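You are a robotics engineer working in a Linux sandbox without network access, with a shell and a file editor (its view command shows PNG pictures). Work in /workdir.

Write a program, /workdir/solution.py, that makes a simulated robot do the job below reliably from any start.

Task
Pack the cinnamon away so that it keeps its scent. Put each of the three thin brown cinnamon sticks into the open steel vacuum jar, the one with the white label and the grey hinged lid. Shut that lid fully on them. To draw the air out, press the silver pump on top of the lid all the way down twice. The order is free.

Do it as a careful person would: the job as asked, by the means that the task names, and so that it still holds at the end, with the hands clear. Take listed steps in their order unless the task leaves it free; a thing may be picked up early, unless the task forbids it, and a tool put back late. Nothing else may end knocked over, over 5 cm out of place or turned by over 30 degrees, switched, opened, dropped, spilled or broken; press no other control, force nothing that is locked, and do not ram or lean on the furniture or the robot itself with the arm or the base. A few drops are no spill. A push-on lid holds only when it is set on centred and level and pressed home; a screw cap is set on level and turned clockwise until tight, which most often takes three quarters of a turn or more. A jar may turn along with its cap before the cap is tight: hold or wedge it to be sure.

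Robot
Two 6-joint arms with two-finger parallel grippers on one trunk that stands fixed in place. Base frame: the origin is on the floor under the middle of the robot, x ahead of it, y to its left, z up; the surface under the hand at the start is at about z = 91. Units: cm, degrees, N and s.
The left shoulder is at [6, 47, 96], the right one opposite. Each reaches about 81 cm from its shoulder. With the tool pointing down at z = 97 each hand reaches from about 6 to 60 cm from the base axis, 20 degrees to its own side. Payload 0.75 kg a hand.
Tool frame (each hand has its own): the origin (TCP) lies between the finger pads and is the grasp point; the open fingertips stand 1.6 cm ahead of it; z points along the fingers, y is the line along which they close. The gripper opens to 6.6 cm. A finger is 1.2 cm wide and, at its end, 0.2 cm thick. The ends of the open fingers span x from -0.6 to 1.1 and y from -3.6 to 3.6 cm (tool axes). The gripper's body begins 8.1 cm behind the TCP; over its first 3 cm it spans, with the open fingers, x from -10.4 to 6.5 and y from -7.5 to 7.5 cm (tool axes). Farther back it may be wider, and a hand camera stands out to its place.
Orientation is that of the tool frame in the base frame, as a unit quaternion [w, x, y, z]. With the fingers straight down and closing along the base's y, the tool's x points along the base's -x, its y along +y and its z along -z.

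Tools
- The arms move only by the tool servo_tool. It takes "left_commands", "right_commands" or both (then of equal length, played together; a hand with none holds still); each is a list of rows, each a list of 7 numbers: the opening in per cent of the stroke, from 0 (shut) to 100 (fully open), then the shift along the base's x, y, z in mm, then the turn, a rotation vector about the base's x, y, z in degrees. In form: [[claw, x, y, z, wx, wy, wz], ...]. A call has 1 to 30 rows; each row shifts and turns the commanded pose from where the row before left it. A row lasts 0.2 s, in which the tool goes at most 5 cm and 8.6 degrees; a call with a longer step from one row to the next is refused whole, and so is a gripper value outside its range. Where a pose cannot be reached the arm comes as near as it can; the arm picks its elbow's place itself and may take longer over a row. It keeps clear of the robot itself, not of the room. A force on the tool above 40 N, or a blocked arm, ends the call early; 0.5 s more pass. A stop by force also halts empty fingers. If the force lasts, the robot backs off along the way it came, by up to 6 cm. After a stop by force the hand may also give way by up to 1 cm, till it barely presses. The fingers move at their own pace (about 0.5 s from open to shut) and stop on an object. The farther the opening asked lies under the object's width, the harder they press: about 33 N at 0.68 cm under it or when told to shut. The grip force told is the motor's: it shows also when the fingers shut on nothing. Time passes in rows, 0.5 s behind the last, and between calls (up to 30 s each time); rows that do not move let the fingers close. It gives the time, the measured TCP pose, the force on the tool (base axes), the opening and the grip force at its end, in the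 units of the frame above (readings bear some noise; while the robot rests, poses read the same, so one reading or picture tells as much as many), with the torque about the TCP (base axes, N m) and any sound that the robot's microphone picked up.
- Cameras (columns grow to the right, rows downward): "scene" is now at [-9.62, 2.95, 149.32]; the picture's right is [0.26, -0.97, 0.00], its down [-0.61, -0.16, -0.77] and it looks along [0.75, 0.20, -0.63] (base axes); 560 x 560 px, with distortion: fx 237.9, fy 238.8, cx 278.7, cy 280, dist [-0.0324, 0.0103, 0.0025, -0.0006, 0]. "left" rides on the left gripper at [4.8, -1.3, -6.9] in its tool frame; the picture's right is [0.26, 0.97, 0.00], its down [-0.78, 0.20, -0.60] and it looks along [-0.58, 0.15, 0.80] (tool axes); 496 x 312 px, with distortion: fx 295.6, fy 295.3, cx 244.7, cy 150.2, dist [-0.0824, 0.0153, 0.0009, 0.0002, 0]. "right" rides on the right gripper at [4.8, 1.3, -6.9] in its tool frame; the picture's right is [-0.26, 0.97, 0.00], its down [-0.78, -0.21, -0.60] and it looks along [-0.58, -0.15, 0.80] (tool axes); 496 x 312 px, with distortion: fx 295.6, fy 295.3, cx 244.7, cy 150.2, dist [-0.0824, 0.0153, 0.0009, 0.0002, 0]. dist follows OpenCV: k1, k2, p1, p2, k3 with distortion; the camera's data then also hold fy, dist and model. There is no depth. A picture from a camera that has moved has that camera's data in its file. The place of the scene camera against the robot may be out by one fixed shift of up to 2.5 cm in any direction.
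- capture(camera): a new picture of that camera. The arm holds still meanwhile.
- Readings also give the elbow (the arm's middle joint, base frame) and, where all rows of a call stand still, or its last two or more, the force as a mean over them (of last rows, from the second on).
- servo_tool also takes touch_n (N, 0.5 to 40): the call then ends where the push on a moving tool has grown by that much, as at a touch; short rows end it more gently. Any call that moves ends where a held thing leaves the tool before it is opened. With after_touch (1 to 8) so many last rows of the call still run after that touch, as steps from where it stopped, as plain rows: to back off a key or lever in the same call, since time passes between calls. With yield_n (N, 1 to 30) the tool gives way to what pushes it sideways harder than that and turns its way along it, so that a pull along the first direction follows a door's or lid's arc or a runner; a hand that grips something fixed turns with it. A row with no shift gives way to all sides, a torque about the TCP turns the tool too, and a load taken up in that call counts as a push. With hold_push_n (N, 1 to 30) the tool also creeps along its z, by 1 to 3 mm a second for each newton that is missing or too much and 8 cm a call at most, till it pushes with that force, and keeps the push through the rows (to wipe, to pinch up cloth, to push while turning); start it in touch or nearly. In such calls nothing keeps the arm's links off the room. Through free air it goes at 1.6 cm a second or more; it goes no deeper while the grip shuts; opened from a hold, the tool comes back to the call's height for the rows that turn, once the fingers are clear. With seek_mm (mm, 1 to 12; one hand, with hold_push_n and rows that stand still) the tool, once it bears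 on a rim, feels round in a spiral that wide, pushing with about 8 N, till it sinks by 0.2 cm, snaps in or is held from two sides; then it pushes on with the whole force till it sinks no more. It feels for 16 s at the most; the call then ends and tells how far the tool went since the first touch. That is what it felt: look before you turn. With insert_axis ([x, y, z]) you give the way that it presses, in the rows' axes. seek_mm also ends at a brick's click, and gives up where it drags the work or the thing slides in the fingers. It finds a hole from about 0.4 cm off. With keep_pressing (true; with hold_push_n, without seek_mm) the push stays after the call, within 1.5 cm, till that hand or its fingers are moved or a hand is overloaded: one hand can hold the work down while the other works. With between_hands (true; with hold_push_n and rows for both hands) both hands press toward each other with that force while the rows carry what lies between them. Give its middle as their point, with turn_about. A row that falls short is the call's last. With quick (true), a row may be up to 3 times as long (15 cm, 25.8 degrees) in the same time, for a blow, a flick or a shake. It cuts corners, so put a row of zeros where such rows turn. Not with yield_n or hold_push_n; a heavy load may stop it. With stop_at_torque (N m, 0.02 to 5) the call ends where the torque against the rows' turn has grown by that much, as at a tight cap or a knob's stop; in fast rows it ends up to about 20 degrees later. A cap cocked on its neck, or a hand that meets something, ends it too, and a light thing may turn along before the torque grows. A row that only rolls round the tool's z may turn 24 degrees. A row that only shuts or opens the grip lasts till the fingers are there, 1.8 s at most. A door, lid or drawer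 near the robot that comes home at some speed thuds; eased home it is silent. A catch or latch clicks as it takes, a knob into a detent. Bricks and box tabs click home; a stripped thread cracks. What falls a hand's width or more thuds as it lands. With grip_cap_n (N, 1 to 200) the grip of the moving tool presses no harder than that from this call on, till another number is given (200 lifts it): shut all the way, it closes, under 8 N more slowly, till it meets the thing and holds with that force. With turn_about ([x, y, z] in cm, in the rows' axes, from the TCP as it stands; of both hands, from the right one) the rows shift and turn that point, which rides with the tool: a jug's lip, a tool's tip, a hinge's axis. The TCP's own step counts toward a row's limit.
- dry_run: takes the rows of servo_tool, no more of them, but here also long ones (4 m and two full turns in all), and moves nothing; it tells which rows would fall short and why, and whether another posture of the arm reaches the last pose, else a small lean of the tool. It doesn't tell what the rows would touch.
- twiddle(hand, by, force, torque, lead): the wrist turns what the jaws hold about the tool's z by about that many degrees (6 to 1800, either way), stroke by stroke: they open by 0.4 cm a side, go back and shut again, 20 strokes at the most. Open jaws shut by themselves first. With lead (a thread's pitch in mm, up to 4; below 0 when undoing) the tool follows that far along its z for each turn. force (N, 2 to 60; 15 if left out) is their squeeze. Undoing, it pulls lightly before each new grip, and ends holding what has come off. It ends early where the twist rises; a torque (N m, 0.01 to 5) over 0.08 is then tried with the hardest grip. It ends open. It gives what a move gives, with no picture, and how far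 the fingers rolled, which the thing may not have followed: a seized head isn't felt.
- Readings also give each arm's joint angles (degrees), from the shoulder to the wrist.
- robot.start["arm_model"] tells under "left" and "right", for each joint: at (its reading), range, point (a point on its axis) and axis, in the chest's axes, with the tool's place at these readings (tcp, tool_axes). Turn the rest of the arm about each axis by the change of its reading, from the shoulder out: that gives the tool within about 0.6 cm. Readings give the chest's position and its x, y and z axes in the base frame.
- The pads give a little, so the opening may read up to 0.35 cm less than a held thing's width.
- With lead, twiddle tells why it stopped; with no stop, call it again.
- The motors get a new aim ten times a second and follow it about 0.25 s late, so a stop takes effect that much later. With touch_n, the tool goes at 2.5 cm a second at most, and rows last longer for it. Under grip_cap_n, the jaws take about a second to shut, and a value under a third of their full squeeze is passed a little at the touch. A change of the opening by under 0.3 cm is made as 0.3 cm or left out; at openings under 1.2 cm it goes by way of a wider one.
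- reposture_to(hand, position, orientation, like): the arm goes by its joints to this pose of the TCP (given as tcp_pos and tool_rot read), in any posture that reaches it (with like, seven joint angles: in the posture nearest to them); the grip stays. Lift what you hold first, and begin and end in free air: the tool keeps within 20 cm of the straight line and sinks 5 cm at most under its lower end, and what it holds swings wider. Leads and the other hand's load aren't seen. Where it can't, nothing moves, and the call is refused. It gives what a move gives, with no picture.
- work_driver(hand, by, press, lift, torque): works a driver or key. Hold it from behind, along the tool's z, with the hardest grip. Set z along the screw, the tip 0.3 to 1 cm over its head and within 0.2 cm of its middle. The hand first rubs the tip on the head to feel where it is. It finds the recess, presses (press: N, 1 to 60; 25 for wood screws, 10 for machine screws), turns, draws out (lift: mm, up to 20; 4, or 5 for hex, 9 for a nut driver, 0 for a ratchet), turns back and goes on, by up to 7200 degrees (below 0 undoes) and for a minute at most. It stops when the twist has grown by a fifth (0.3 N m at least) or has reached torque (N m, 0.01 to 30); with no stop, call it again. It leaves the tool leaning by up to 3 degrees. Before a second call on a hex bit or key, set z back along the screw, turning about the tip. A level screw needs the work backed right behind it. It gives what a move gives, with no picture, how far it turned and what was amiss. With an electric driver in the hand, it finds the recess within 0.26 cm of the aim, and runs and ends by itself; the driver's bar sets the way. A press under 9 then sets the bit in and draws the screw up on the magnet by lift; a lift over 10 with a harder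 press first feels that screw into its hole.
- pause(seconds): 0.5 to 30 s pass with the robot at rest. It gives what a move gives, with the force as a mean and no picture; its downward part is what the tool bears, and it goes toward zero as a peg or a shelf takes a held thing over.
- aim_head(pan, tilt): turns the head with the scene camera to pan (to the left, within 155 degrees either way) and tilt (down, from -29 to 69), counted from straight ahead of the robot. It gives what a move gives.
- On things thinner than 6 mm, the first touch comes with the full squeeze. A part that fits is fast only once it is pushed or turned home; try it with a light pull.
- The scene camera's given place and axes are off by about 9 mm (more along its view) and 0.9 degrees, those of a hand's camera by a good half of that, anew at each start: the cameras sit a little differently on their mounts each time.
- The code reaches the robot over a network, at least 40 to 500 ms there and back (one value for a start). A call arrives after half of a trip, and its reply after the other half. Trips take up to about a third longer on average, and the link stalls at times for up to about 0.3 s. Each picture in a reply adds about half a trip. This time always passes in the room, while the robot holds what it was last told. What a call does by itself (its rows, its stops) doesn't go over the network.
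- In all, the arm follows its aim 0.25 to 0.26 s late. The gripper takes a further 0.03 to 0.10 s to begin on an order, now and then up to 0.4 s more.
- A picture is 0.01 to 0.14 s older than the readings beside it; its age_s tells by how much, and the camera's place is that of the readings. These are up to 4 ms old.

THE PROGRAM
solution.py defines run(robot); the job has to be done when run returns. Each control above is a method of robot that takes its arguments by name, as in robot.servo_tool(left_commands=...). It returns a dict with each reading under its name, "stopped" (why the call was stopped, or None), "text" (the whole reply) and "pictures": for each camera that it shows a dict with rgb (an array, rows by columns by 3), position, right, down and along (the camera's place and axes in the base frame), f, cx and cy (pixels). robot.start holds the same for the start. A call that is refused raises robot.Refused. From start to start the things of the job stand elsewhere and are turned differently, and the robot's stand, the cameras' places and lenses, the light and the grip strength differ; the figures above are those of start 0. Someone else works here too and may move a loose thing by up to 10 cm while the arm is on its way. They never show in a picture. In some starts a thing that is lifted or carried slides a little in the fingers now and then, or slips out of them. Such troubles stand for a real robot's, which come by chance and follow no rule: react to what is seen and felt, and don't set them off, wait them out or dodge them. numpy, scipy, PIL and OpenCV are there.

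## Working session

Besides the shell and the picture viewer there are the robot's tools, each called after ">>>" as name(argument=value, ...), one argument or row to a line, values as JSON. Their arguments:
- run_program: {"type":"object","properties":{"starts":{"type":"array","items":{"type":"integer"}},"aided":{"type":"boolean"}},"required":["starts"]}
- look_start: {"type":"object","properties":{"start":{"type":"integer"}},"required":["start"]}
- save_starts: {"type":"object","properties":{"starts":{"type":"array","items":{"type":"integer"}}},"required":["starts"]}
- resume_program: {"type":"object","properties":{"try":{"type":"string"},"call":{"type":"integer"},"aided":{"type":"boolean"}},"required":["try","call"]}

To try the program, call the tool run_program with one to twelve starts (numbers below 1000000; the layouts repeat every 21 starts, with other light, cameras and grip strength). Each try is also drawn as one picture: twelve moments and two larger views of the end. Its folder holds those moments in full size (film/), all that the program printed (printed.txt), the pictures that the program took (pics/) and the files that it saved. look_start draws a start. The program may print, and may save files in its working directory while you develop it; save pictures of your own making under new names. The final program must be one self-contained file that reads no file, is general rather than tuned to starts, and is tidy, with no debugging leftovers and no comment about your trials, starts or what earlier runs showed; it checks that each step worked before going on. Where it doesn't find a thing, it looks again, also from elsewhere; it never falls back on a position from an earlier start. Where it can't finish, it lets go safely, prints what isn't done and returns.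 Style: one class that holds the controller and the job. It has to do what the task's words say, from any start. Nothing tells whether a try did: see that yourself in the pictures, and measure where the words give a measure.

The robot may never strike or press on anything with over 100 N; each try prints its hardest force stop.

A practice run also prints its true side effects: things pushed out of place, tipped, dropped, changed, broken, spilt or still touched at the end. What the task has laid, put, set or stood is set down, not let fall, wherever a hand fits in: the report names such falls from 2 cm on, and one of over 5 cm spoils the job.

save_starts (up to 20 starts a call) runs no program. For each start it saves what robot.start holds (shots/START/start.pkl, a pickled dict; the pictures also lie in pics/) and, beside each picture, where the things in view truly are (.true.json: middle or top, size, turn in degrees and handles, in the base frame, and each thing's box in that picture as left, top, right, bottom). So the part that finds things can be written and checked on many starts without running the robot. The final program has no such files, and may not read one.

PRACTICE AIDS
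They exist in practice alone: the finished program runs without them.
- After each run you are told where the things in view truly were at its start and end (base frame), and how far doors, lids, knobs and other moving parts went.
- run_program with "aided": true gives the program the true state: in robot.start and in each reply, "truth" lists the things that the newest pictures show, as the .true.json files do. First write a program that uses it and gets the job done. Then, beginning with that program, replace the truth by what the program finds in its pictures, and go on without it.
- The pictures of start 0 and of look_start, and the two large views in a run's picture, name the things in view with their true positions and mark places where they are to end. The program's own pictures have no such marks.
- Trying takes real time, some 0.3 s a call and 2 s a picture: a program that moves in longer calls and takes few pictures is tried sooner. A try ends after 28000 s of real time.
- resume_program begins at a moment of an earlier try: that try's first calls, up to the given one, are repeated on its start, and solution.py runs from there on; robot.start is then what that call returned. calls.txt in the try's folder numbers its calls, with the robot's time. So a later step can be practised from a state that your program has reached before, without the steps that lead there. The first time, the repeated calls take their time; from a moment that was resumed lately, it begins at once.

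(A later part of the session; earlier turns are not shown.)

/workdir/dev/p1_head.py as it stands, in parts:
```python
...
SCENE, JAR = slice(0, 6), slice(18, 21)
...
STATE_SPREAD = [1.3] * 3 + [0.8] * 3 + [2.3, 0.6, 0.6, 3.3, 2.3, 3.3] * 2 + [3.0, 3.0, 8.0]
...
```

```bash
cd /workdir; cat dev/p1_head.py
```

```text
"""Pack three cinnamon sticks into the vacuum jar, shut its lid and work its pump twice.

Units are cm and degrees, in the base frame. The jar's known shape is fitted to every picture
that shows it. That locates the jar and also calibrates the scene camera and the joint offsets
of both arms, so that all moves can be planned in true coordinates against a model of the
hand, the jar and the things that stand about.
"""
from types import SimpleNamespace

import cv2
import numpy as np
from scipy.spatial.transform import Rotation

X, Y, Z = np.eye(3)
COUNTER = 91.0

# Arms. SIDE is the sense in which the waist and the two roll joints count.
HANDS = ("left", "right")
SIDE = {"left": -1, "right": 1}
JOINTS = [0, 1, 3, 4, 5, 6]
UPPER_ARM, FOREARM, HAND_LENGTH, UPPER_ARM_BEND = 30.594, 30.0, 19.97, 11.31
STROKE = 6.6
FINGERTIP = np.array([0.3, 0.0, 1.6])

# Jar. On the lid, lengths run from the hinge across it, sideways, and out of its top.
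JAR_RADIUS, JAR_INSIDE, JAR_HEIGHT = 5.6, 5.3, 13.0
HINGE_OUT, HINGE_HEIGHT, LID_OPEN = 6.1, 13.1, 110.0
LID_RADIUS, LID_TOP = 5.7, 1.8
PUMP_RADIUS, PUMP_UNDERSIDE, PUMP_TOP, PUMP_TRAVEL = 1.95, 4.25, 4.9, 2.0
RELEASE_BUTTON = np.array([7.55, -4.05, 2.0])

STICKS, STICK_LENGTH, STICK_WIDTH, STICK_HEIGHT = 3, 7.0, 1.1, 0.9

# The estimated state: the scene camera's shift and turn, the joint offsets, the jar's x, y, yaw.
SCENE, JAR = slice(0, 6), slice(18, 21)
OFFSETS = {"left": slice(6, 12), "right": slice(12, 18)}
STATE_SPREAD = [1.3] * 3 + [0.8] * 3 + [2.3, 0.6, 0.6, 3.3, 2.3, 3.3] * 2 + [3.0, 3.0, 8.0]


class_placeholder = None


def length(v):
    return np.linalg.norm(v, axis=-1)


def unit(v):
    v = np.asarray(v, float)
    return v / (length(v)[..., None] + 1e-12)


def grid(*axes):
    """All combinations of the given values, one to a row."""
    return np.stack(np.meshgrid(*axes, indexing="ij"), -1).reshape(-1, len(axes)).astype(float)


def heading(angle):
    """The level unit vector at this azimuth."""
    angle = np.radians(angle)
    return np.stack([np.cos(angle), np.sin(angle), np.zeros_like(angle)], -1)


def turn(axis, angle=1.0):
    """Rotation matrices for the rotation vectors axis * angle."""
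    vectors = np.asarray(axis) * np.asarray(angle, float)[..., None]
    matrices = Rotation.from_rotvec(vectors.reshape(-1, 3), degrees=True).as_matrix()
    return matrices.reshape(*vectors.shape, 3)


def turn_vector(matrices):
    return Rotation.from_matrix(matrices).as_rotvec(degrees=True)


def transposed(matrices):
    return np.swapaxes(matrices, -1, -2)


def tool_frame(azimuth, tilt, roll):
    """The fingers point tilt away from straight down, toward azimuth."""
    return turn(Z, azimuth) @ turn(Y, 180.0 - np.asarray(tilt)) @ turn(Z, roll)


def box_distance(a, a_low, a_high, b, b_low, b_high):
    """Signed distance from a rectangle; with a as a radius, from a disc or a tube."""
    da, db = np.maximum(a_low - a, a - a_high), np.maximum(b_low - b, b - b_high)
    return np.hypot(np.maximum(da, 0), np.maximum(db, 0)) + np.minimum(np.maximum(da, db), 0)


def circle(centre, a, b, radius, count):
    """Points and tangents of a circle in the plane of a and b."""
    t = np.arange(count)[:, None] * 2 * np.pi / count
    return centre + radius * (a * np.cos(t) + b * np.sin(t)), b * np.cos(t) - a * np.sin(t)


def segment(start, end, count):
    """Points and tangents of a straight edge, short of its corners."""
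    return (start + (end - start) * np.linspace(0.07, 0.93, count)[:, None],
            np.tile(unit(end - start), (count, 1)))


def joined(curves):
    return tuple(np.vstack(part) for part in zip(*curves))


def sample(image, pixels):
    """Values of an image at pixels of shape (rows, count, 2); zero outside of it."""
    pixels = pixels.astype(np.float32)
    return np.concatenate([cv2.remap(image, pixels[i:i + 30000], None, cv2.INTER_LINEAR)
                           for i in range(0, len(pixels), 30000)])


class CinnamonPacker:
    """Controls the robot and does the job."""

    def __init__(self, robot):
        self.robot = robot
        self.reading = robot.start
        self.random = np.random.default_rng(0)
        self.state = np.zeros(len(STATE_SPREAD))
        self.covariance = np.diag(np.square(STATE_SPREAD))
        self.lid_angle = LID_OPEN
        self.mount = {hand: np.zeros(3) for hand in HANDS}
        self.clutter = None
        self.sticks = []
        self.shoulder, self.limits, self.home = {}, {}, {}
        for hand in HANDS:
            model = robot.start["arm_model"][hand]
            self.shoulder[hand] = np.add(model["point"][1], robot.start["chest position"])
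            self.limits[hand] = np.array(model["range"])[JOINTS]
            self.home[hand] = self.read_joints(hand)

    # ------------------------------------------------------------------ kinematics and shapes

    def read_joints(self, hand):
        return np.array(self.reading[hand + "_joint angles"])[JOINTS]

    def joints(self, hand):
        """The true joint angles: the readings with the calibrated offsets."""
        return self.read_joints(hand) + self.state[OFFSETS[hand]]

    def grip_width(self, hand):
        return self.reading[hand + "_grip_width"]

    def forward(self, hand, q):
        """TCP, tool axes and elbow for joint angles of any leading shape."""
        side = SIDE[hand]
        waist = turn(Z, side * q[..., 0])
        upper = waist @ turn(Y, q[..., 1] + UPPER_ARM_BEND)
        elbow = self.shoulder[hand] + UPPER_ARM * upper[..., 2]
        fore = waist @ turn(Y, q[..., 1] + q[..., 2])
        tool = fore @ turn(Z, side * q[..., 3]) @ turn(Y, q[..., 4]) @ turn(Z, side * q[..., 5])
        return elbow + FOREARM * fore[..., 2] + HAND_LENGTH * tool[..., 2], tool, elbow

    def inverse(self, hand, tcp, tool):
        """Joint angles for tool poses, and how awkward each is: 0 easy, from 1 on unusable."""
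        side = SIDE[hand]
        wrist = tcp - HAND_LENGTH * tool[..., 2] - self.shoulder[hand]
        reach = length(wrist)
        azimuth = np.degrees(np.arctan2(wrist[..., 1], wrist[..., 0]))
        polar = np.degrees(np.arccos(wrist[..., 2] / reach))

        def corner(near, far):
            cosine = (near ** 2 + reach ** 2 - far ** 2) / (2 * near * reach)
            return np.degrees(np.arccos(np.clip(cosine, -1, 1)))

        upper = polar - corner(UPPER_ARM, FOREARM) - UPPER_ARM_BEND
        fore = polar + corner(FOREARM, UPPER_ARM)
        rest = transposed(turn(Z, azimuth) @ turn(Y, fore)) @ tool
        q = np.stack([side * azimuth, upper, fore - upper,
                      side * np.degrees(np.arctan2(rest[..., 1, 2], rest[..., 0, 2])),
                      np.degrees(np.arccos(np.clip(rest[..., 2, 2], -1, 1))),
                      side * np.degrees(np.arctan2(rest[..., 2, 1], -rest[..., 2, 0]))], -1)
        read = q - self.state[OFFSETS[hand]]
        room = np.minimum(read - self.limits[hand][:, 0], self.limits[hand][:, 1] - read).min(-1)
        awkward = np.maximum.reduce([(reach - 53.0) / 4.8, (24.0 - reach) / 4.0,
                                     (14.0 - room) / 9.0, (32.0 - q[..., 4]) / 16.0,
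                                     (np.abs(q[..., 3]) - 70.0) / 40.0])
        return q, np.maximum(awkward, 0)

    @staticmethod
    def finger_points(width):
        """Corners of the fingers' cross-sections in the tool frame, from the tips backward."""
        z = np.array([1.6, 0.6, -0.4, -1.4, -2.4, -3.4, -4.4, -5.4, -6.8])
        depth = [-1.6, 2.3, 5.3, 6.8]
        xs = [np.interp(-z, depth, x) for x in ([-0.2, -1.5, -2.6, -1.8], [0.85, 1.9, 3.0, 2.3])]
        ys = [np.interp(-z, depth, y) + width / 2 for y in ([0, 0.3, 0.4, 0.4], [0.25, 1.7, 2.5, 2.5])]
        corners = [np.stack([x, sign * y, z], -1) for sign in (-1, 1) for x in xs for y in ys]
        return np.stack(corners, 1).reshape(-1, 3)

    def arm_spheres(self, hand, q):
        """Centres and radii of spheres that cover the gripper's body and the forearm."""
        side = SIDE[hand]
        body = np.array([(x, y, -9.4, 1.45) for x in (-1.7, 1.4) for y in np.linspace(-6.2, 6.2, 8)]
                        + [(5.0, 1.3 * side, -7.5, 1.7), (3.4, 0.6 * side, -9.6, 1.5),
                           (-7.9, 0, -10.8, 3.0), (-4.2, 0, -11.6, 1.8)]
                        + [(0, 0, z, 3.6) for z in (-13.0, -16.5, -20.0)])
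        tcp, tool, elbow = self.forward(hand, q)
        centres = tcp[..., None, :] + body[:, :3] @ transposed(tool)
        wrist = centres[..., -1:, :]
        forearm = wrist + (elbow[..., None, :] - wrist) * np.linspace(0.125, 1, 8)[:, None]
        return np.concatenate([centres, forearm], -2), np.r_[body[:, 3], [3.2] * 8]

    @property
    def jar_foot(self):
        return np.r_[self.state[JAR][:2], COUNTER]

    @property
    def jar_mouth(self):
        return self.jar_foot + JAR_HEIGHT * Z

    def lid_frame(self, angle=None, yaw=None):
        """The hinge, and as rows the lid's axes: across it, sideways, out of its top."""
        out = heading(self.state[JAR][2] if yaw is None else yaw)
        angle = np.radians(self.lid_angle if angle is None else angle)
        axes = np.array([Z * np.sin(angle) - out * np.cos(angle), np.cross(Z, out),
                         Z * np.cos(angle) + out * np.sin(angle)])
        return self.jar_foot + HINGE_OUT * out + HINGE_HEIGHT * Z, axes

    def jar_distances(self, points, lid=None):
        """Signed distances of points from the jar's wall, the lid, the pump, the release button."""
        hinge, axes = lid or self.lid_frame()
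        rel = points - self.jar_foot
        wall = box_distance(np.hypot(rel[..., 0], rel[..., 1]), JAR_INSIDE - 0.1, JAR_RADIUS,
                            rel[..., 2], 0, JAR_HEIGHT)
        on_lid = (points - hinge) @ axes.T
        across, side, up = np.moveaxis(on_lid, -1, 0)
        radius = np.hypot(across - HINGE_OUT, side)
        disc = box_distance(radius, -9, LID_RADIUS, up, 0, LID_TOP)
        tab = box_distance(np.hypot(across - 11.6, side), -9, 1.7, up, 0.4, 1.2)
        cap = box_distance(radius, -9, PUMP_RADIUS, up, PUMP_UNDERSIDE, PUMP_TOP)
        stem = box_distance(radius, -9, 1.1, up, 1.0, PUMP_UNDERSIDE + 0.2)
        button = length(on_lid - RELEASE_BUTTON) - 0.9
        return wall, np.minimum(disc, tab), np.minimum(cap, stem), button
```

```bash
cd /workdir; cat dev/p3_vision.py; cat dev/t_scene.py; cat dev/data.py
```

```text
    # ------------------------------------------------------------------ cameras

    def look(self, camera):
        return self.make_view(camera, self.robot.capture(camera=camera)["pictures"][camera])

    def make_view(self, camera, picture):
        """A picture with its calibrated camera and a mask of the pixels that the robot leaves free."""
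        view = SimpleNamespace(
            camera=camera, rgb=picture["rgb"], dist=picture["dist"], edges={},
            focal=np.array([picture["f"], picture["fy"]]),
            middle=np.array([picture["cx"], picture["cy"]]),
            told_place=np.array(picture["position"]),
            told_axes=np.array([picture["right"], picture["down"], picture["along"]]),
            joints=self.read_joints(camera) if camera in HANDS else None)
        view.place, view.axes = self.camera_pose(view, self.state)
        robot = np.zeros(view.rgb.shape[:2], np.uint8)
        for hand in HANDS:
            if camera in (hand, "scene"):
                tcp, tool, _ = self.forward(hand, self.joints(hand))
                fingers = self.finger_points(self.grip_width(hand)).reshape(-1, 2, 4, 3)
                for finger in np.moveaxis(fingers[:7 if camera == hand else None], 1, 0):
                    outline = self.project(view, tcp + finger.reshape(-1, 3) @ tool.T)
                    cv2.fillConvexPoly(robot, cv2.convexHull(outline.round().astype(np.int32)), 1)
            if camera != hand:
                for centre, radius in zip(*self.arm_spheres(hand, self.joints(hand))):
                    depth = (centre - view.place) @ view.axes[2]
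                    if depth > 8:
                        pixel = self.project(view, centre).round().astype(int).tolist()
                        cv2.circle(robot, pixel, int(view.focal[0] * radius / depth), 1, -1)
        view.free = 1 - cv2.dilate(robot, np.ones((7, 7), np.uint8)).astype(np.float32)
        return view

    def camera_pose(self, view, state):
        """The camera's place and, as rows, its axes under the given calibration."""
        if view.camera == "scene":
            shift, rotation = np.split(state[SCENE], 2)
            return view.told_place + shift, view.told_axes @ turn(rotation).T
        hand = view.camera
        tcp, tool, _ = self.forward(hand, np.array([view.joints, view.joints + state[OFFSETS[hand]]]))
        change = tool[1] @ tool[0].T
        place = tcp[1] + change @ (view.told_place - tcp[0]) + tool[1] @ self.mount[hand]
        return place, view.told_axes @ change.T

    @staticmethod
    def project(view, points):
        local = (points - view.place) @ view.axes.T
        xy = local[..., :2] / np.maximum(local[..., 2:], 0.3)
        k1, k2, p1, p2, _ = view.dist
        r2 = np.minimum(xy[..., :1] ** 2 + xy[..., 1:] ** 2, 2.5)
        skew = np.array([p2, p1])
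        stretch = 1 + r2 * (k1 + r2 * k2) + 2 * np.clip(xy @ skew, -0.01, 0.01)[..., None]
        return (xy * stretch + r2 * skew) * view.focal + view.middle

    def edge_match(self, view, blur, points, tangents):
        """How well each contour point lies on an edge of its own direction, from -1 to 1."""
        if not view.edges:
            image = cv2.GaussianBlur(np.log(view.rgb.astype(np.float32) + 20), (0, 0), 0.8)
            gx, gy = cv2.Sobel(image, -1, 1, 0) / 8, cv2.Sobel(image, -1, 0, 1) / 8
            energy = (gx * gx + gy * gy).sum(2)
            view.edges[0] = (np.dstack([(gx * gx - gy * gy).sum(2), 2 * (gx * gy).sum(2)])
                             / (energy + 0.0027 + 2 * np.median(energy))[..., None])
        if blur not in view.edges:
            view.edges[blur] = cv2.GaussianBlur(view.edges[0].astype(np.float32), (0, 0), blur)
        pixels = self.project(view, points)
        tx, ty = np.moveaxis(unit(self.project(view, points + 0.05 * tangents) - pixels), -1, 0)
        edge = sample(view.edges[blur], pixels)
        return edge[..., 0] * (ty * ty - tx * tx) - edge[..., 1] * 2 * tx * ty

    def calibrate_mount(self, view):
        """Find from the fingers' outlines how the hand's camera sits; tell whether that worked."""
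        hand = view.camera
        tcp, tool, _ = self.forward(hand, self.joints(hand))
        corners = np.array([(1.35, 1.11, -0.76), (0.8, 0.25, 1.57), (0.8, 0, 1.57),
                            (-0.12, 0, 1.57), (-1.47, 0.35, -2.32)]) + Y * self.grip_width(hand) / 2
        fingers = [tcp + corners * [1, sign, 1] @ tool.T for sign in (-1, 1)]
        points, tangents = joined(segment(finger[i], finger[i + 1], count) for finger in fingers
                                  for i, count in ((0, 10), (2, 5), (3, 12)))
        shift = np.zeros(3)
        for blur, step, count in ((4, 0.18, 10), (3, 0.1, 2), (1.5, 0.05, 2), (0.7, 0.025, 2)):
            steps = np.arange(-count, count + 1) * step
            shifts = shift + grid(steps, steps, 1.3 * steps[::2] if count > 2 else 2 * steps) @ view.axes
            match = self.edge_match(view, blur, points - shifts[:, None], tangents).mean(1)
            shift = shifts[match.argmax()]
        if match.max() < 0.65:
            return False
        self.mount[hand] = self.mount[hand] + shift @ tool
        return True

    # ------------------------------------------------------------------ seeing the jar

    def body_contour(self, view):
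        """The rim, the foot and the two sides of the jar."""
        toward = (view.place - self.jar_foot)[:2]
        azimuth = np.degrees(np.arctan2(toward[1], toward[0]))
        half = np.degrees(np.arccos(min(1.0, JAR_RADIUS / length(toward))))
        sides = JAR_RADIUS * heading([azimuth - half, azimuth + half])
        return joined([circle(self.jar_mouth, X, Y, JAR_RADIUS, 36),
                       circle(self.jar_mouth, X, Y, JAR_INSIDE, 36),
                       circle(self.jar_foot, X, Y, JAR_RADIUS, 30)]
                      + [segment(self.jar_foot + side, self.jar_mouth + side, 14) for side in sides])

    @staticmethod
    def lid_contour(lid):
        """Both edges of the lid and of the pump's cap."""
        hinge, (across, side, up) = lid
        return joined(circle(hinge + HINGE_OUT * across + height * up, across, side, radius, count)
                      for height, radius, count in ((0, LID_RADIUS, 40), (LID_TOP, LID_RADIUS, 40),
                                                    (PUMP_UNDERSIDE, PUMP_RADIUS, 20),
                                                    (PUMP_TOP, PUMP_RADIUS, 20)))

    def visible(self, view, contour, lid=None):
        """The part of a contour that neither the jar nor the robot hides."""
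        points, tangents = contour
        sight = points[:, None] + unit(view.place - points)[:, None] * np.arange(0.4, 17, 0.35)[:, None]
        seen = np.minimum.reduce(self.jar_distances(sight, lid)).min(1) > -0.08
        seen &= sample(view.free, self.project(view, points)[None])[0] > 0.5
        return points[seen], tangents[seen]

    def jar_mask(self, view):
        """The pixels that the jar and its lid cover."""
        mask = np.zeros(view.free.shape, np.uint8)
        lid = self.lid_contour(self.lid_frame())[0]
        for points in (self.body_contour(view)[0], lid[:80], lid[80:]):
            if ((points - view.place) @ view.axes[2]).max() > 1:
                outline = self.project(view, points).round().astype(np.int32)
                cv2.fillConvexPoly(mask, cv2.convexHull(outline), 1)
        return cv2.dilate(mask, np.ones((3, 3), np.uint8)).astype(np.float32)

    def fit_lid(self, view, yaws, angles):
        """The yaw and the opening angle, out of those given, that suit the picture best."""
        choices, scores = grid(yaws, angles), []
        for yaw, angle in choices:
            lid = self.lid_frame(angle, yaw)
            points, tangents = self.visible(view, self.lid_contour(lid), lid)
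            match = self.edge_match(view, 0.7, points[None], tangents).sum() if len(points) else 0
            scores.append(match / (len(points) + 25))
        return (*choices[np.argmax(scores)], max(scores))

    def search_jar(self, view):
        """Look for the jar all over the counter in a scene picture; tell whether it is there."""
        before = self.state.copy(), self.covariance.copy()
        points, tangents = self.body_contour(view)
        toward = view.place - self.jar_foot
        keep = (points[:, 2] > COUNTER) | ((points - self.jar_foot) @ toward > 0)
        points, tangents = (points - self.jar_foot)[keep], tangents[keep]
        feet = grid(np.arange(24, 62, 0.5), np.arange(-36, 36, 0.5), [COUNTER])
        bearing = np.degrees(np.angle(((view.place - feet) @ [1, 1j, 0]) / (toward @ [1, 1j, 0])))
        facing = transposed(turn(Z, bearing))
        match = np.concatenate([
            self.edge_match(view, 1.0, feet[part, None] + points @ facing[part],
                            tangents @ facing[part]).mean(1)
            for part in np.array_split(np.arange(len(feet)), 8)])
        self.state[JAR] = *feet[match.argmax(), :2], self.state[JAR][2]
        self.loosen_jar(3.0, 30.0)
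        self.track_jar(view, with_lid=False, least=0.2)
        self.state[JAR][2] = self.fit_lid(view, np.arange(0, 360, 4.0), [self.lid_angle])[0]
        if self.track_jar(view):
            return True
        self.state, self.covariance = before
        return False

    def loosen_jar(self, distance, angle):
        """Allow for the jar having moved by about this much."""
        self.covariance[JAR, JAR] += np.diag(np.square([distance, distance, angle]))

    def apparent_motion(self, view, state):
        """The shift and turn of the jar that would change the picture as this state does."""
        place, axes = self.camera_pose(view, state)
        back = view.axes.T @ axes
        mouth = view.place + back @ (np.r_[state[JAR][:2], COUNTER + JAR_HEIGHT] - place)
        return np.r_[mouth - self.jar_mouth, turn_vector(back @ turn(Z, (state - self.state)[JAR][2]))]

    def moved_contour(self, points, tangents, motions):
        rotation = transposed(turn(motions[:, 3:]))
        mouth = self.jar_mouth
        return mouth + motions[:, None, :3] + (points - mouth) @ rotation, tangents @ rotation

    def fit_motion(self, view, points, tangents, spread):
        """The motion of the jar, of about this covariance, that lays its contour on the edges."""
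        precision = np.linalg.inv(spread)
        pixel = length(self.jar_mouth - view.place) / view.focal[0]
        blurs = (1.5, 1.0, 0.7) if view.camera == "scene" else (3.5, 1.8, 0.8)

        def score(motions, blur):
            match = self.edge_match(view, blur, *self.moved_contour(points, tangents, motions))
            return match.mean(1) - 0.003 * ((motions @ precision) * motions).sum(1)

        shift = np.c_[view.axes, np.zeros((3, 3))]
        sigma = np.sqrt(np.diag(shift @ spread @ shift.T))
        steps = 1.2 * blurs[0] * pixel * np.array([1, 1, 5])
        counts = np.minimum(np.ceil(3 * sigma / steps), [20, 20, 2])
        shifts = grid(*[np.arange(-n, n + 1) for n in counts]) * steps
        motions = shifts @ np.linalg.solve(shift @ spread @ shift.T, shift @ spread)
        scores = np.concatenate([score(part, blurs[0])
                                 for part in np.array_split(motions, len(motions) // 1500 + 1)])
        information = self.contour_information(view, points, tangents, np.zeros(6)) / len(points)
        for blur in blurs:
            for scale in (1.0, 0.7, 0.5, 0.35):
                best = motions[np.argsort(-scores)[:12]]
                scatter = np.linalg.inv(information / (scale * blur) ** 2 + precision / scale ** 2)
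                noise = self.random.normal(size=(14, len(best), 6)) @ np.linalg.cholesky(scatter).T
                motions = np.vstack([best, best.mean(0), (best + 0.7 * noise).reshape(-1, 6)])
                scores = score(motions, blur)
        return motions[np.argsort(-scores)[:6]].mean(0)

    def contour_information(self, view, points, tangents, motion):
        """The information on the jar's motion in contour points that are each good to a pixel."""
        motions = motion + np.vstack([np.zeros(6), 0.01 * np.eye(6)])
        points, tangents = self.moved_contour(points, tangents, motions)
        pixels = self.project(view, points)
        along = unit(self.project(view, points[0] + 0.05 * tangents[0]) - pixels[0])
        slopes = ((pixels[1:] - pixels[0]) * along[:, ::-1] * [1, -1]).sum(-1) / 0.01
        return slopes @ slopes.T

    def track_jar(self, view, with_lid=True, least=0.36):
        """Fit the jar near where it is expected and update the estimate; tell whether it fits."""
        view.place, view.axes = self.camera_pose(view, self.state)
        curves = [self.body_contour(view)] + [self.lid_contour(self.lid_frame())] * with_lid
        lid = None if with_lid else self.lid_frame(180.0, 0.0)
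        points, tangents = self.visible(view, joined(curves), lid)
        if len(points) < 35:
            return False
        slopes = np.array([self.apparent_motion(view, self.state + 0.01 * step)
                           for step in np.eye(len(self.state))]).T / 0.01
        play = [0.08] * 3 + [0.2] * 3 if view.camera == "scene" else [0.25] * 3 + [0.5] * 3
        spread = slopes @ self.covariance @ slopes.T + np.diag(np.square(play))
        motion = self.fit_motion(view, points, tangents, spread)
        moved = self.moved_contour(points, tangents, motion[None])
        match = self.edge_match(view, 0.7, *moved)[0]
        seen = sample(view.free, self.project(view, moved[0]))[0] > 0.5
        view.match = match[seen].sum() / (seen.sum() + 15)
        if view.match < least:
            return False
        good = seen & (match > 0.3)
        information = self.contour_information(view, points[good], tangents[good], motion) / 3.0 ** 2
        gain = self.covariance @ slopes.T @ np.linalg.inv(
            spread + np.linalg.inv(information + 1e-4 * np.eye(6)))
        self.state += gain @ motion
        self.covariance -= gain @ slopes @ self.covariance
        self.covariance = (self.covariance + self.covariance.T) / 2
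        view.place, view.axes = self.camera_pose(view, self.state)
        return True
import sys,time; sys.path.insert(0,'/workdir/dev')
from data import *
import importlib.util
sp=importlib.util.spec_from_file_location('S','/workdir/dev/cur.py');S=importlib.util.module_from_spec(sp);sp.loader.exec_module(S)
from types import SimpleNamespace as NS
np.set_printoptions(suppress=True,precision=2,linewidth=200)
def boot(n):
    d=pickle.load(open(f'/workdir/shots/{n}/start.pkl','rb')); c=S.CinnamonPacker(NS(start=d,Refused=KeyError))
    return c,c.make_view('scene',d['pictures']['scene'])
if __name__=='__main__':
  for n in range(int(sys.argv[1]),int(sys.argv[2])):
    c,v=boot(n);t=time.time(); ok=c.search_jar(v); tr=truth(n)['jar']
    e=c.state[S.JAR]-tr[:3]; e[2]=(e[2]+180)%360-180
    print(n,ok,'%.2f'%v.match,e,'%.1fs'%(time.time()-t),end=' | ' if n%2==0 else '\n')
import json,glob,cv2,pickle,numpy as np,os
def loadpic(f):
    d=json.load(open(f[:-4]+'.json'));d={k:(np.array(v) if isinstance(v,list) else v) for k,v in d.items()}
    d['rgb']=cv2.imread(f)[...,::-1].copy(); d['file']=f; return d
def truth(n):
    n%=21; th={}
    for m in (n,n+21):
        for f in glob.glob(f'/workdir/shots/{m}/pics/*.true.json'):
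            for t in json.load(open(f))['things']: th[(t['name'],tuple(t['centre']))]=t
    th=list(th.values()); j=[t for t in th if t['name']=='vacuum jar'][0]; l=[t for t in th if t['name']=='vacuum jar lid'][0]
    d=np.array(l['handles'][0][:2])-j['centre'][:2]
    return dict(jar=np.array([*j['centre'][:2],np.degrees(np.arctan2(d[1],d[0])),110.]),sticks=[np.array([*t['centre'][:2],(t['yaw']+90)%180]) for t in th if 'cinn' in t['name']],things=th)
def montage(T,cols,name='/workdir/dev/m.png'):
    T=list(T)
    while len(T)%cols: T.append(T[0]*0)
    cv2.imwrite(name,np.vstack([np.hstack(T[i:i+cols]) for i in range(0,len(T),cols)])[...,::-1])
```

```bash
cd /workdir; cat dev/lib.py dev/base.py dev/fake.py dev/watchdog.py dev/showlog.py dev/list.py; cat dev/e6.py
```

```text
import numpy as np, pickle, cv2
from scipy.spatial.transform import Rotation as Rot
def unit(v):
    v=np.asarray(v,float); return v/np.linalg.norm(v)
def frame(z,y):
    z=unit(z);y=np.array(y,float);y=unit(y-z*(y@z))
    return np.c_[np.cross(y,z),y,z]
def rotm(axis,deg):
    return Rot.from_rotvec(unit(axis)*np.radians(deg)).as_matrix()
def pose(r,h):
    q=r[h+'_tool_rot']; return np.array(r[h+'_tcp_pos']), Rot.from_quat([q[1],q[2],q[3],q[0]]).as_matrix()
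def rv(R): return Rot.from_matrix(R).as_rotvec(degrees=True)
def project(pic,P):
    P=np.asarray(P,float); d=P-pic['position']
    z=d@pic['along']; x=d@pic['right']/z; y=d@pic['down']/z
    k1,k2,p1,p2,k3=pic['dist']; r2=x*x+y*y; s=1+r2*(k1+r2*(k2+r2*k3))
    return np.stack([pic['f']*(x*s+2*p1*x*y+p2*(r2+2*x*x))+pic['cx'],pic['fy']*(y*s+p1*(r2+2*y*y)+2*p2*x*y)+pic['cy']],-1)
def rays(pic,uv):
    uv=np.asarray(uv,float).reshape(-1,1,2)
    K=np.array([[pic['f'],0,pic['cx']],[0,pic['fy'],pic['cy']],[0,0,1]])
    n=cv2.undistortPoints(uv,K,np.asarray(pic['dist'],float)).reshape(-1,2)
    d=n[:,:1]*pic['right']+n[:,1:]*pic['down']+pic['along']
    return d/np.linalg.norm(d,axis=1,keepdims=True)
class Arm:
    def __init__(s,start,h):
        m=start['arm_model'][h]; s.h=h; k=[0,1,3,4,5,6]
        s.at=np.array(m['at'])[k]; s.rng=np.array(m['range'])[k]
        s.pt=np.array(m['point'])[k]+start['chest position']; s.ax=np.array(m['axis'])[k]
        s.tcp=np.array(m['tcp'])+start['chest position']; s.R0=Rot.from_matrix(np.array(m['tool_axes']).T).as_matrix()
    def fk(s,q):
        R=np.eye(3);t=np.zeros(3);pts=[];axs=[]
        for i in range(6):
            pts.append(R@s.pt[i]+t);axs.append(R@s.ax[i])
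            Ri=rotm(s.ax[i],q[i]-s.at[i]); t=t+R@(s.pt[i]-Ri@s.pt[i]); R=R@Ri
        return R@s.tcp+t,R@s.R0,np.array(pts),np.array(axs)
    def ik(s,p,R,q0):
        q=np.array(q0,float)
        for it in range(100):
            pp,RR,pts,axs=s.fk(q)
            e=np.r_[p-pp,20*np.radians(rv(R@RR.T))]
            if np.linalg.norm(e)<1e-3: return q
            J=np.r_[np.cross(axs,pp-pts).T,20*axs.T]
            dq=np.degrees(np.linalg.solve(J.T@J+0.05*np.eye(6),J.T@e)); dq*=min(1,15/abs(dq).max())
            q=np.clip(q+dq,s.rng[:,0]+1,s.rng[:,1]-1)
        return None
class Ctl:
    def __init__(s,robot):
        s.robot=robot; s.arm={h:Arm(robot.start,h) for h in('left','right')}
        s.q={h:s.arm[h].at.copy() for h in s.arm}; s.log=[]; s.last=robot.start
        s.cmd={h:pose(robot.start,h) for h in s.arm}
    def rows(s,h,poses,g,**kw):
        rows=[];p0,R0=s.cmd[h]
        for p,R in poses:
            rows.append([g,*((p-p0)*10),*rv(R@R0.T)]);p0,R0=p,R
        for i in range(0,len(rows),30):
            r=s.robot.servo_tool(**{h+'_commands':rows[i:i+30]},**kw)
        s.cmd[h]=(p0,R0); s.last=r
        pm,Rm=pose(r,h); s.q[h]=np.array(r[h+'_joint angles'])[[0,1,3,4,5,6]]
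        print(h,'to',p0.round(1),'err',(pm-p0).round(2),rv(Rm@R0.T).round(1),r['stopped'],r[h+'_wrist_force'],r[h+'_grip_width'],r['t'],[l for l in r['text'].split('\n') if 'reach' in l or 'sound' in l or 'heard' in l])
        return r
    def goj(s,h,p,R,g,seed=None):
        a=s.arm[h];q0=s.q[h];q1=a.ik(np.array(p,float),R,q0 if seed is None else seed)
        if q1 is None: print('NO IK',p); return
        n=2
        while True:
            ps=[s.cmd[h]]+[a.fk(q0+(q1-q0)*(i+1)/n)[:2] for i in range(n)]
            if all(np.linalg.norm(b[0]-c[0])<3.5 and np.linalg.norm(rv(b[1]@c[1].T))<8 for b,c in zip(ps,ps[1:])): break
            n+=1
        return s.rows(h,ps[1:],g)
    def gol(s,h,p,R,g,step=3,**kw):
        p0,R0=s.cmd[h]; p=np.array(p,float); R=R0 if R is None else R; w=rv(R@R0.T)
        n=int(max(np.linalg.norm(p-p0)/step,np.linalg.norm(w)/7))+1
        return s.rows(h,[(p0+(p-p0)*(i+1)/n,Rot.from_rotvec(w*(i+1)/n,degrees=True).as_matrix()@R0) for i in range(n)],g,**kw)
    def cap(s,c,tag=''):
        r=s.robot.capture(camera=c); s.log.append(dict(cam=c,tag=tag,pic=r['pictures'][c],truth=r.get('truth'),state={k:v for k,v in s.last.items() if k not in('pictures','truth','text')})); return r
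    def save(s): pickle.dump(s.log,open('log.pkl','wb'))
import numpy as np, pickle, cv2
from scipy.spatial.transform import Rotation as Rot
def unit(v):
    v=np.asarray(v,float); return v/np.linalg.norm(v)
def frame(z,y):
    z=unit(z);y=np.array(y,float);y=unit(y-z*(y@z))
    return np.c_[np.cross(y,z),y,z]
def rotm(axis,deg):
    return Rot.from_rotvec(unit(axis)*np.radians(deg)).as_matrix()
def pose(r,h):
    q=r[h+'_tool_rot']; return np.array(r[h+'_tcp_pos']), Rot.from_quat([q[1],q[2],q[3],q[0]]).as_matrix()
def rv(R): return Rot.from_matrix(R).as_rotvec(degrees=True)
def project(pic,P):
    P=np.asarray(P,float); d=P-pic['position']
    z=d@pic['along']; x=d@pic['right']/z; y=d@pic['down']/z
    k1,k2,p1,p2,k3=pic['dist']; r2=x*x+y*y; s=1+r2*(k1+r2*(k2+r2*k3))
    return np.stack([pic['f']*(x*s+2*p1*x*y+p2*(r2+2*x*x))+pic['cx'],pic['fy']*(y*s+p1*(r2+2*y*y)+2*p2*x*y)+pic['cy']],-1)
def rays(pic,uv):
    uv=np.asarray(uv,float).reshape(-1,1,2)
    K=np.array([[pic['f'],0,pic['cx']],[0,pic['fy'],pic['cy']],[0,0,1]])
    n=cv2.undistortPoints(uv,K,np.asarray(pic['dist'],float)).reshape(-1,2)
    d=n[:,:1]*pic['right']+n[:,1:]*pic['down']+pic['along']
    return d/np.linalg.norm(d,axis=1,keepdims=True)
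class Arm:
    def __init__(s,start,h):
        m=start['arm_model'][h]; s.h=h; k=[0,1,3,4,5,6]
        s.at=np.array(m['at'])[k]; s.rng=np.array(m['range'])[k]
        s.pt=np.array(m['point'])[k]+start['chest position']; s.ax=np.array(m['axis'])[k]
        s.tcp=np.array(m['tcp'])+start['chest position']; s.R0=Rot.from_matrix(np.array(m['tool_axes']).T).as_matrix()
    def fk(s,q):
        R=np.eye(3);t=np.zeros(3);pts=[];axs=[]
        for i in range(6):
            pts.append(R@s.pt[i]+t);axs.append(R@s.ax[i])
            Ri=rotm(s.ax[i],q[i]-s.at[i]); t=t+R@(s.pt[i]-Ri@s.pt[i]); R=R@Ri
        return R@s.tcp+t,R@s.R0,np.array(pts),np.array(axs)
    def ik(s,p,R,q0):
        q=np.array(q0,float)
        for it in range(100):
            pp,RR,pts,axs=s.fk(q)
            e=np.r_[p-pp,20*np.radians(rv(R@RR.T))]
            if np.linalg.norm(e)<1e-3: return q
            J=np.r_[np.cross(axs,pp-pts).T,20*axs.T]
            dq=np.degrees(np.linalg.solve(J.T@J+0.05*np.eye(6),J.T@e)); dq*=min(1,15/abs(dq).max())
            q=np.clip(q+dq,s.rng[:,0]+1,s.rng[:,1]-1)
        return None
class Ctl:
    def __init__(s,robot):
        s.robot=robot; s.arm={h:Arm(robot.start,h) for h in('left','right')}
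        s.q={h:s.arm[h].at.copy() for h in s.arm}; s.log=[]; s.last=robot.start
        s.cmd={h:pose(robot.start,h) for h in s.arm}
    def rows(s,h,poses,g,**kw):
        rows=[];p0,R0=s.cmd[h]
        for p,R in poses:
            rows.append([g,*((p-p0)*10),*rv(R@R0.T)]);p0,R0=p,R
        for i in range(0,len(rows),30):
            r=s.robot.servo_tool(**{h+'_commands':rows[i:i+30]},**kw)
        s.cmd[h]=(p0,R0); s.last=r
        pm,Rm=pose(r,h); s.q[h]=np.array(r[h+'_joint angles'])[[0,1,3,4,5,6]]
        print(h,'to',p0.round(1),'err',(pm-p0).round(2),rv(Rm@R0.T).round(1),r['stopped'],r[h+'_wrist_force'],r[h+'_grip_width'],r['t'],[l for l in r['text'].split('\n') if 'reach' in l or 'sound' in l or 'heard' in l])
        return r
    def goj(s,h,p,R,g,seed=None):
        a=s.arm[h];q0=s.q[h];q1=a.ik(np.array(p,float),R,q0 if seed is None else seed)
        if q1 is None: print('NO IK',p); return
        n=2
        while True:
            ps=[s.cmd[h]]+[a.fk(q0+(q1-q0)*(i+1)/n)[:2] for i in range(n)]
            if all(np.linalg.norm(b[0]-c[0])<3.5 and np.linalg.norm(rv(b[1]@c[1].T))<8 for b,c in zip(ps,ps[1:])): break
            n+=1
        return s.rows(h,ps[1:],g)
    def gol(s,h,p,R,g,step=3,**kw):
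        p0,R0=s.cmd[h]; p=np.array(p,float); R=R0 if R is None else R; w=rv(R@R0.T)
        n=int(max(np.linalg.norm(p-p0)/step,np.linalg.norm(w)/7))+1
        return s.rows(h,[(p0+(p-p0)*(i+1)/n,Rot.from_rotvec(w*(i+1)/n,degrees=True).as_matrix()@R0) for i in range(n)],g,**kw)
    def cap(s,c,tag=''):
        r=s.robot.capture(camera=c); s.log.append(dict(cam=c,tag=tag,pic=r['pictures'][c],truth=r.get('truth'),state={k:v for k,v in s.last.items() if k not in('pictures','truth','text')})); return r
    def save(s): pickle.dump(s.log,open('log.pkl','wb'))
def ry(a):
    c,s=np.cos(a),np.sin(a);o=np.zeros_like(c)
    return np.stack([c,o,s,o,o+1,o,-s,o,c],-1).reshape(*np.shape(a),3,3)
def rz(a):
    c,s=np.cos(a),np.sin(a);o=np.zeros_like(c)
    return np.stack([c,-s,o,s,c,o,o,o,o+1],-1).reshape(*np.shape(a),3,3)
SG={'left':-1,'right':1}
L1,L2,L3,OFF=30.594,30.0,19.97,np.radians(11.31)
def fk(h,q):
    s=SG[h];q=np.radians(q);a=rz(s*q[...,0]);sh=np.array([6,-47.*s,96])
    el=sh+L1*(a@ry(q[...,1]+OFF))[...,2];f=a@ry(q[...,1]+q[...,2]);w=el+L2*f[...,2]
    R=f@rz(s*q[...,3])@ry(q[...,4])@rz(s*q[...,5]);return w+L3*R[...,2],R,el
def ik(h,p,R):
    s=SG[h];w=p-L3*R[...,2]-[6,-47.*s,96];d=np.linalg.norm(w,axis=-1)
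    az=np.arctan2(w[...,1],w[...,0]);pol=np.arccos(w[...,2]/d)
    with np.errstate(invalid='ignore'):
        b=pol-np.arccos((L1**2+d*d-L2**2)/(2*L1*d));g=pol+np.arccos((L2**2+d*d-L1**2)/(2*L2*d))
    M=np.swapaxes(rz(az)@ry(g),-1,-2)@R
    return np.degrees(np.stack([s*az,b-OFF,g-b+OFF,s*np.arctan2(M[...,1,2],M[...,0,2]),np.arccos(np.clip(M[...,2,2],-1,1)),s*np.arctan2(M[...,2,1],-M[...,2,0])],-1)),d
def tilted(az,tilt,roll=0):
    az,tilt,roll=np.broadcast_arrays(*[np.radians(np.asarray(v,float)) for v in (az,tilt,roll)])
    return rz(az)@ry(np.pi-tilt)@rz(roll)
import sys,signal,json; sys.path.insert(0,'.')
import solution as S, pickle, numpy as np
from scipy.spatial.transform import Rotation as Rot
class Fake:
    def __init__(s,n):
        s.start=pickle.load(open(f'shots/{n}/start.pkl','rb')); s.start['truth']=json.load(open(f'shots/{n}/pics/000_scene.true.json'))['things']
        s.r=dict(s.start); s.P={h:list(S.pose(s.start,h)) for h in('left','right')}
    def capture(s,camera): return s.start
    def servo_tool(s,**k):
        for h in s.P:
            for row in k.get(h+'_commands',[]):
                s.P[h]=[s.P[h][0]+np.array(row[1:4])/10,Rot.from_rotvec(row[4:],degrees=True).as_matrix()@s.P[h][1]]
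            q=S.ik(h,*s.P[h])[0]; s.r[h+'_joint angles']=np.insert(q,2,0); s.r[h+'_tcp_pos']=s.P[h][0]
        return dict(s.r)
def alarm(*a): raise TimeoutError
signal.signal(signal.SIGALRM,alarm)
for n in (0,7,9,14):
    signal.alarm(20)
    try: S.run(Fake(n)); print(n,'ok')
    except TimeoutError: print(n,'endless')
import threading as _th, os as _os, time as _tm
def _dog():
    t0=_tm.time()
    while _tm.time()-t0<WATCH_S: _tm.sleep(5)
    print('WATCHDOG',flush=True); _os._exit(3)
WATCH_S=900
_th.Thread(target=_dog,daemon=True).start()
import pickle,sys,cv2,numpy as np
L=pickle.load(open(sys.argv[1]+'/log.pkl','rb'))
sel=sys.argv[2]
cols=int(sys.argv[3]) if len(sys.argv)>3 else 3
gam=float(sys.argv[4]) if len(sys.argv)>4 else 1
idx=[i for i,l in enumerate(L) if l['cam'] in sel.split(',')] if sel[0].isalpha() else [int(i) for i in sel.split(',')]
T=[]
for i in idx:
    im=L[i]['pic']['rgb']; im=((im/255.)**gam*255).astype(np.uint8)
    if im.shape[0]==560: im=im[150:462,32:528].copy()
    cv2.putText(im,f"{i} {L[i]['tag']}",(4,16),0,0.5,(255,255,0),1); T.append(im)
while len(T)%cols: T.append(T[0]*0)
cv2.imwrite('dev/m.png',np.vstack([np.hstack(T[i:i+cols]) for i in range(0,len(T),cols)])[...,::-1])
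import json,pickle,sys,glob
for s in range(int(sys.argv[1]),int(sys.argv[2])):
    d=pickle.load(open(f'shots/{s}/start.pkl','rb'))
    th={}
    for f in glob.glob(f'shots/{s}/pics/*.true.json'):
        for t in json.load(open(f))['things']:
            th[(t['name'],tuple(t['centre']))]=t
    print('==',s,d['head pan, tilt'],d['left_tcp_pos'],d['right_tcp_pos'],d['chest position'],d['pictures']['scene']['position'], d['pictures']['scene']['f'],d['pictures']['left']['f'],d['pictures']['right']['f'])
    o=[]
    for k,t in sorted(th.items()):
        if 'cinn' in k[0] or 'jar' in k[0]:
            print('  ',{a:b for a,b in t.items() if a not in('box','moves','tilt')})
        else: o.append(f"{k[0]}{list(k[1])}")
    print('     ',o)
def find(tr,name): return [t for t in tr if t['name']==name]
def run(robot):
    import io,contextlib
    with contextlib.redirect_stdout(io.StringIO()): run2(robot)
def run2(robot):
    c=Ctl(robot); tr=robot.start['truth']; jar=np.array(find(tr,'vacuum jar')[0]['centre'])
    rng=np.random.default_rng(int(robot.start['pictures']['scene']['f']*10)); D=[]
    def rec(h,tag):
        r=c.last; p,R=c.cmd[h]
        D.append(dict(h=h,tag=tag,cmd=c.cmd[h],qc=ik(h,p,R)[0],q=c.q[h].copy(),pose=pose(r,h),F=r[h+'_wrist_force'],T=r[h+'_torque'],t=r['t'],stop=[l for l in r['text'].split('\n') if 'reach' in l or 'stop' in l]))
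    def goq(h,q1,g=100):
        q0=ik(h,*c.cmd[h])[0]; n=2
        while True:
            P,R,_=fk(h,q0+(q1-q0)*np.linspace(0,1,n+1)[:,None])
            if np.linalg.norm(np.diff(P,axis=0),axis=1).max()<3 and max(np.linalg.norm(rv(a@b.T)) for a,b in zip(R,R[1:]))<7.5: break
            n+=1
        c.rows(h,list(zip(P[1:],R[1:])),g); rec(h,'')
    for h in ('left','right'):
        s=SG[h]; home=c.q[h].copy(); az0=np.degrees(np.arctan2(jar[1]+47*s,jar[0]-6))
        c.cap(h,'home')
        for k in range(3):
            while True:
                p=np.array([rng.uniform(25,45),-s*rng.uniform(25,40),rng.uniform(100,108)])
                R=tilted(s*rng.uniform(0,60),rng.uniform(0,35),rng.uniform(-60,60)); q,d=ik(h,p,R)
                if d<56 and 20<q[4]<120 and abs(q[3])<70: break
            goq(h,q)
            for sg in (1,-1): goq(h,q+sg*np.array([3,-3,-3,4,4,4])*rng.choice([-1,1],6)*[1,.8,.8,1,1,1])
        goq(h,home)
        for k in range(6):
            while True:
                R=tilted(az0+rng.uniform(-30,30),rng.uniform(20,60),rng.choice([0,0,90,-90,150])+rng.uniform(-25,25))
                look=R@unit([-.58,-.15*s,.8]); cam=jar+[0,0,8]-look*rng.uniform(20,32)+rng.normal(0,1.5,3)
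                p=cam-R@[4.8,1.3*s,-6.9]; q,d=ik(h,p,R)
                if not(d<57 and 20<q[4]<120 and abs(q[3])<90 and abs(q[5])<165): continue
                P,RR,_=fk(h,c.q[h]+(q-c.q[h])*np.linspace(0,1,12)[:,None])
                pts=P[:,None]+np.array([[0,3.5,1.6],[0,-3.5,1.6],[0,7.5,-8],[0,-7.5,-8],[6.5,0,-7],[-10.4,0,-9]])@RR.transpose(0,2,1)
                rr=np.linalg.norm(pts[...,:2]-jar[:2],axis=-1)
                if np.all(((rr>15)|(pts[...,2]>120.5))&(pts[...,2]>106)): break
            goq(h,q); c.cap(h,'jar')
            goq(h,q+np.array([2,-3,-3,4,4,4])*[rng.choice([-1,1]),1,rng.choice([0.8,1]),rng.choice([-1,1]),rng.choice([-1,1]),rng.choice([-1,1])])
            if k==0: c.cap(h,'jar')
        goq(h,home,50); c.cap(h,'half'); goq(h,home,15); c.cap(h,'15')
    c.save();pickle.dump(D,open('D.pkl','wb'))
```

View /workdir/start0/pics/000_scene.png

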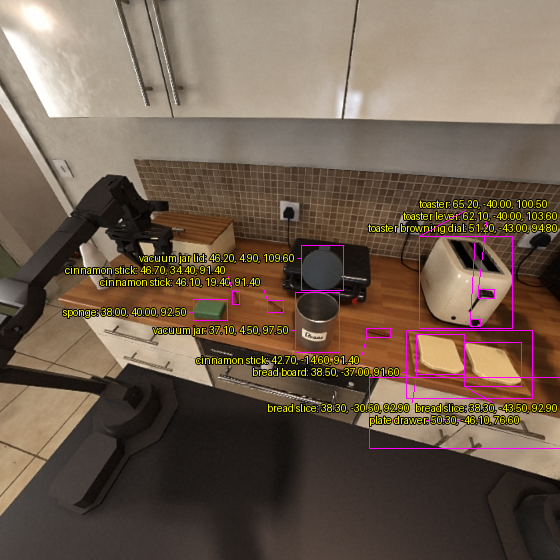

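```bash
cd /workdir; python3 - <<'E'
import re
s=open('dev/p1_head.py').read()
s=s.replace("\n\nclass_placeholder = None\n","")
s=s.replace("STATE_SPREAD = [1.3] * 3 + [0.8] * 3","STATE_SPREAD = [1.6] * 3 + [0.9] * 3")
s=s.replace("""        self.state = np.zeros(len(STATE_SPREAD))
""","""        self.state = np.zeros(len(STATE_SPREAD))
        self.state[JAR] = 40.0, 0.0, 0.0
""")
open('dev/p1_head.py','w').write(s)
E
cat dev/p1_head.py dev/p3_vision.py > dev/cur.py; OMP_NUM_THREADS=1 timeout 300 python3 dev/t_scene.py 0 40
```

```text
0 True 0.68 [ 1.66 -0.29  2.68] 1.2s | 1 True 0.59 [-0.64  1.05  1.34] 0.9s
2 True 0.64 [-0.75  3.15  1.02] 0.9s | 3 True 0.67 [-2.54  0.51  1.05] 0.9s
4 True 0.66 [-0.45 -1.14  1.09] 1.1s | 5 True 0.58 [-0.67 -0.89 -0.67] 1.2s
6 True 0.52 [ 7.57 -4.41 -3.57] 1.1s | 7 True 0.52 [1.45 1.9  0.9 ] 1.2s
8 True 0.61 [-0.54 -0.41 -1.68] 1.1s | 9 False 0.23 [  -0.9    -0.6  -153.43] 0.8s
10 True 0.63 [-0.42  1.35 -1.05] 0.8s | 11 True 0.68 [ 0.1  -0.02  0.24] 1.0s
12 True 0.68 [ 0.54 -0.73 -1.21] 1.1s | 13 True 0.58 [ 2.97  1.97 -3.55] 0.9s
14 True 0.60 [-0.68  1.06 -1.15] 1.2s | 15 True 0.52 [-3.04 -0.44  0.03] 1.0s
16 True 0.65 [ 0.19 -0.44  0.64] 1.1s | 17 True 0.58 [ 1.87  2.13 -2.  ] 0.9s
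18 True 0.63 [-0.06  0.54  0.82] 0.8s | 19 True 0.63 [0.49 0.91 0.28] 0.8s
20 True 0.41 [0.51 2.87 4.34] 0.8s | 21 True 0.64 [ 1.53 -0.48 -0.6 ] 0.8s
22 True 0.58 [ 0.35 -0.88 -1.68] 0.8s | 23 True 0.65 [0.35 2.41 1.21] 0.8s
24 True 0.58 [-1.25 -0.41 -0.07] 0.8s | 25 True 0.55 [1.88 1.34 6.1 ] 0.8s
26 True 0.48 [ 4.41 -4.38 21.05] 0.8s | 27 True 0.50 [-1.88  0.11 -0.18] 0.8s
28 False 0.14 [ -0.3    0.8  -95.66] 0.9s | 29 True 0.61 [ 3.22 -0.67  6.67] 0.8s
30 True 0.45 [ 0.68 -0.54  0.88] 0.9s | 31 True 0.62 [ 1.44 -0.48 -3.02] 0.8s
32 True 0.68 [ 0.03 -0.44 -0.25] 0.8s | 33 True 0.53 [ 0.52 -1.98  3.92] 0.9s
34 True 0.59 [ 2.08 -0.55 -1.56] 0.8s | 35 True 0.65 [-1.7  -1.39  2.  ] 0.8s
36 True 0.55 [-1.34  0.57 -1.04] 1.1s | 37 True 0.66 [-0.88  0.82 -2.78] 1.1s
38 True 0.65 [-0.13  1.03  0.78] 1.2s | 39 True 0.60 [-0.29  1.2  -1.64] 0.8s
```

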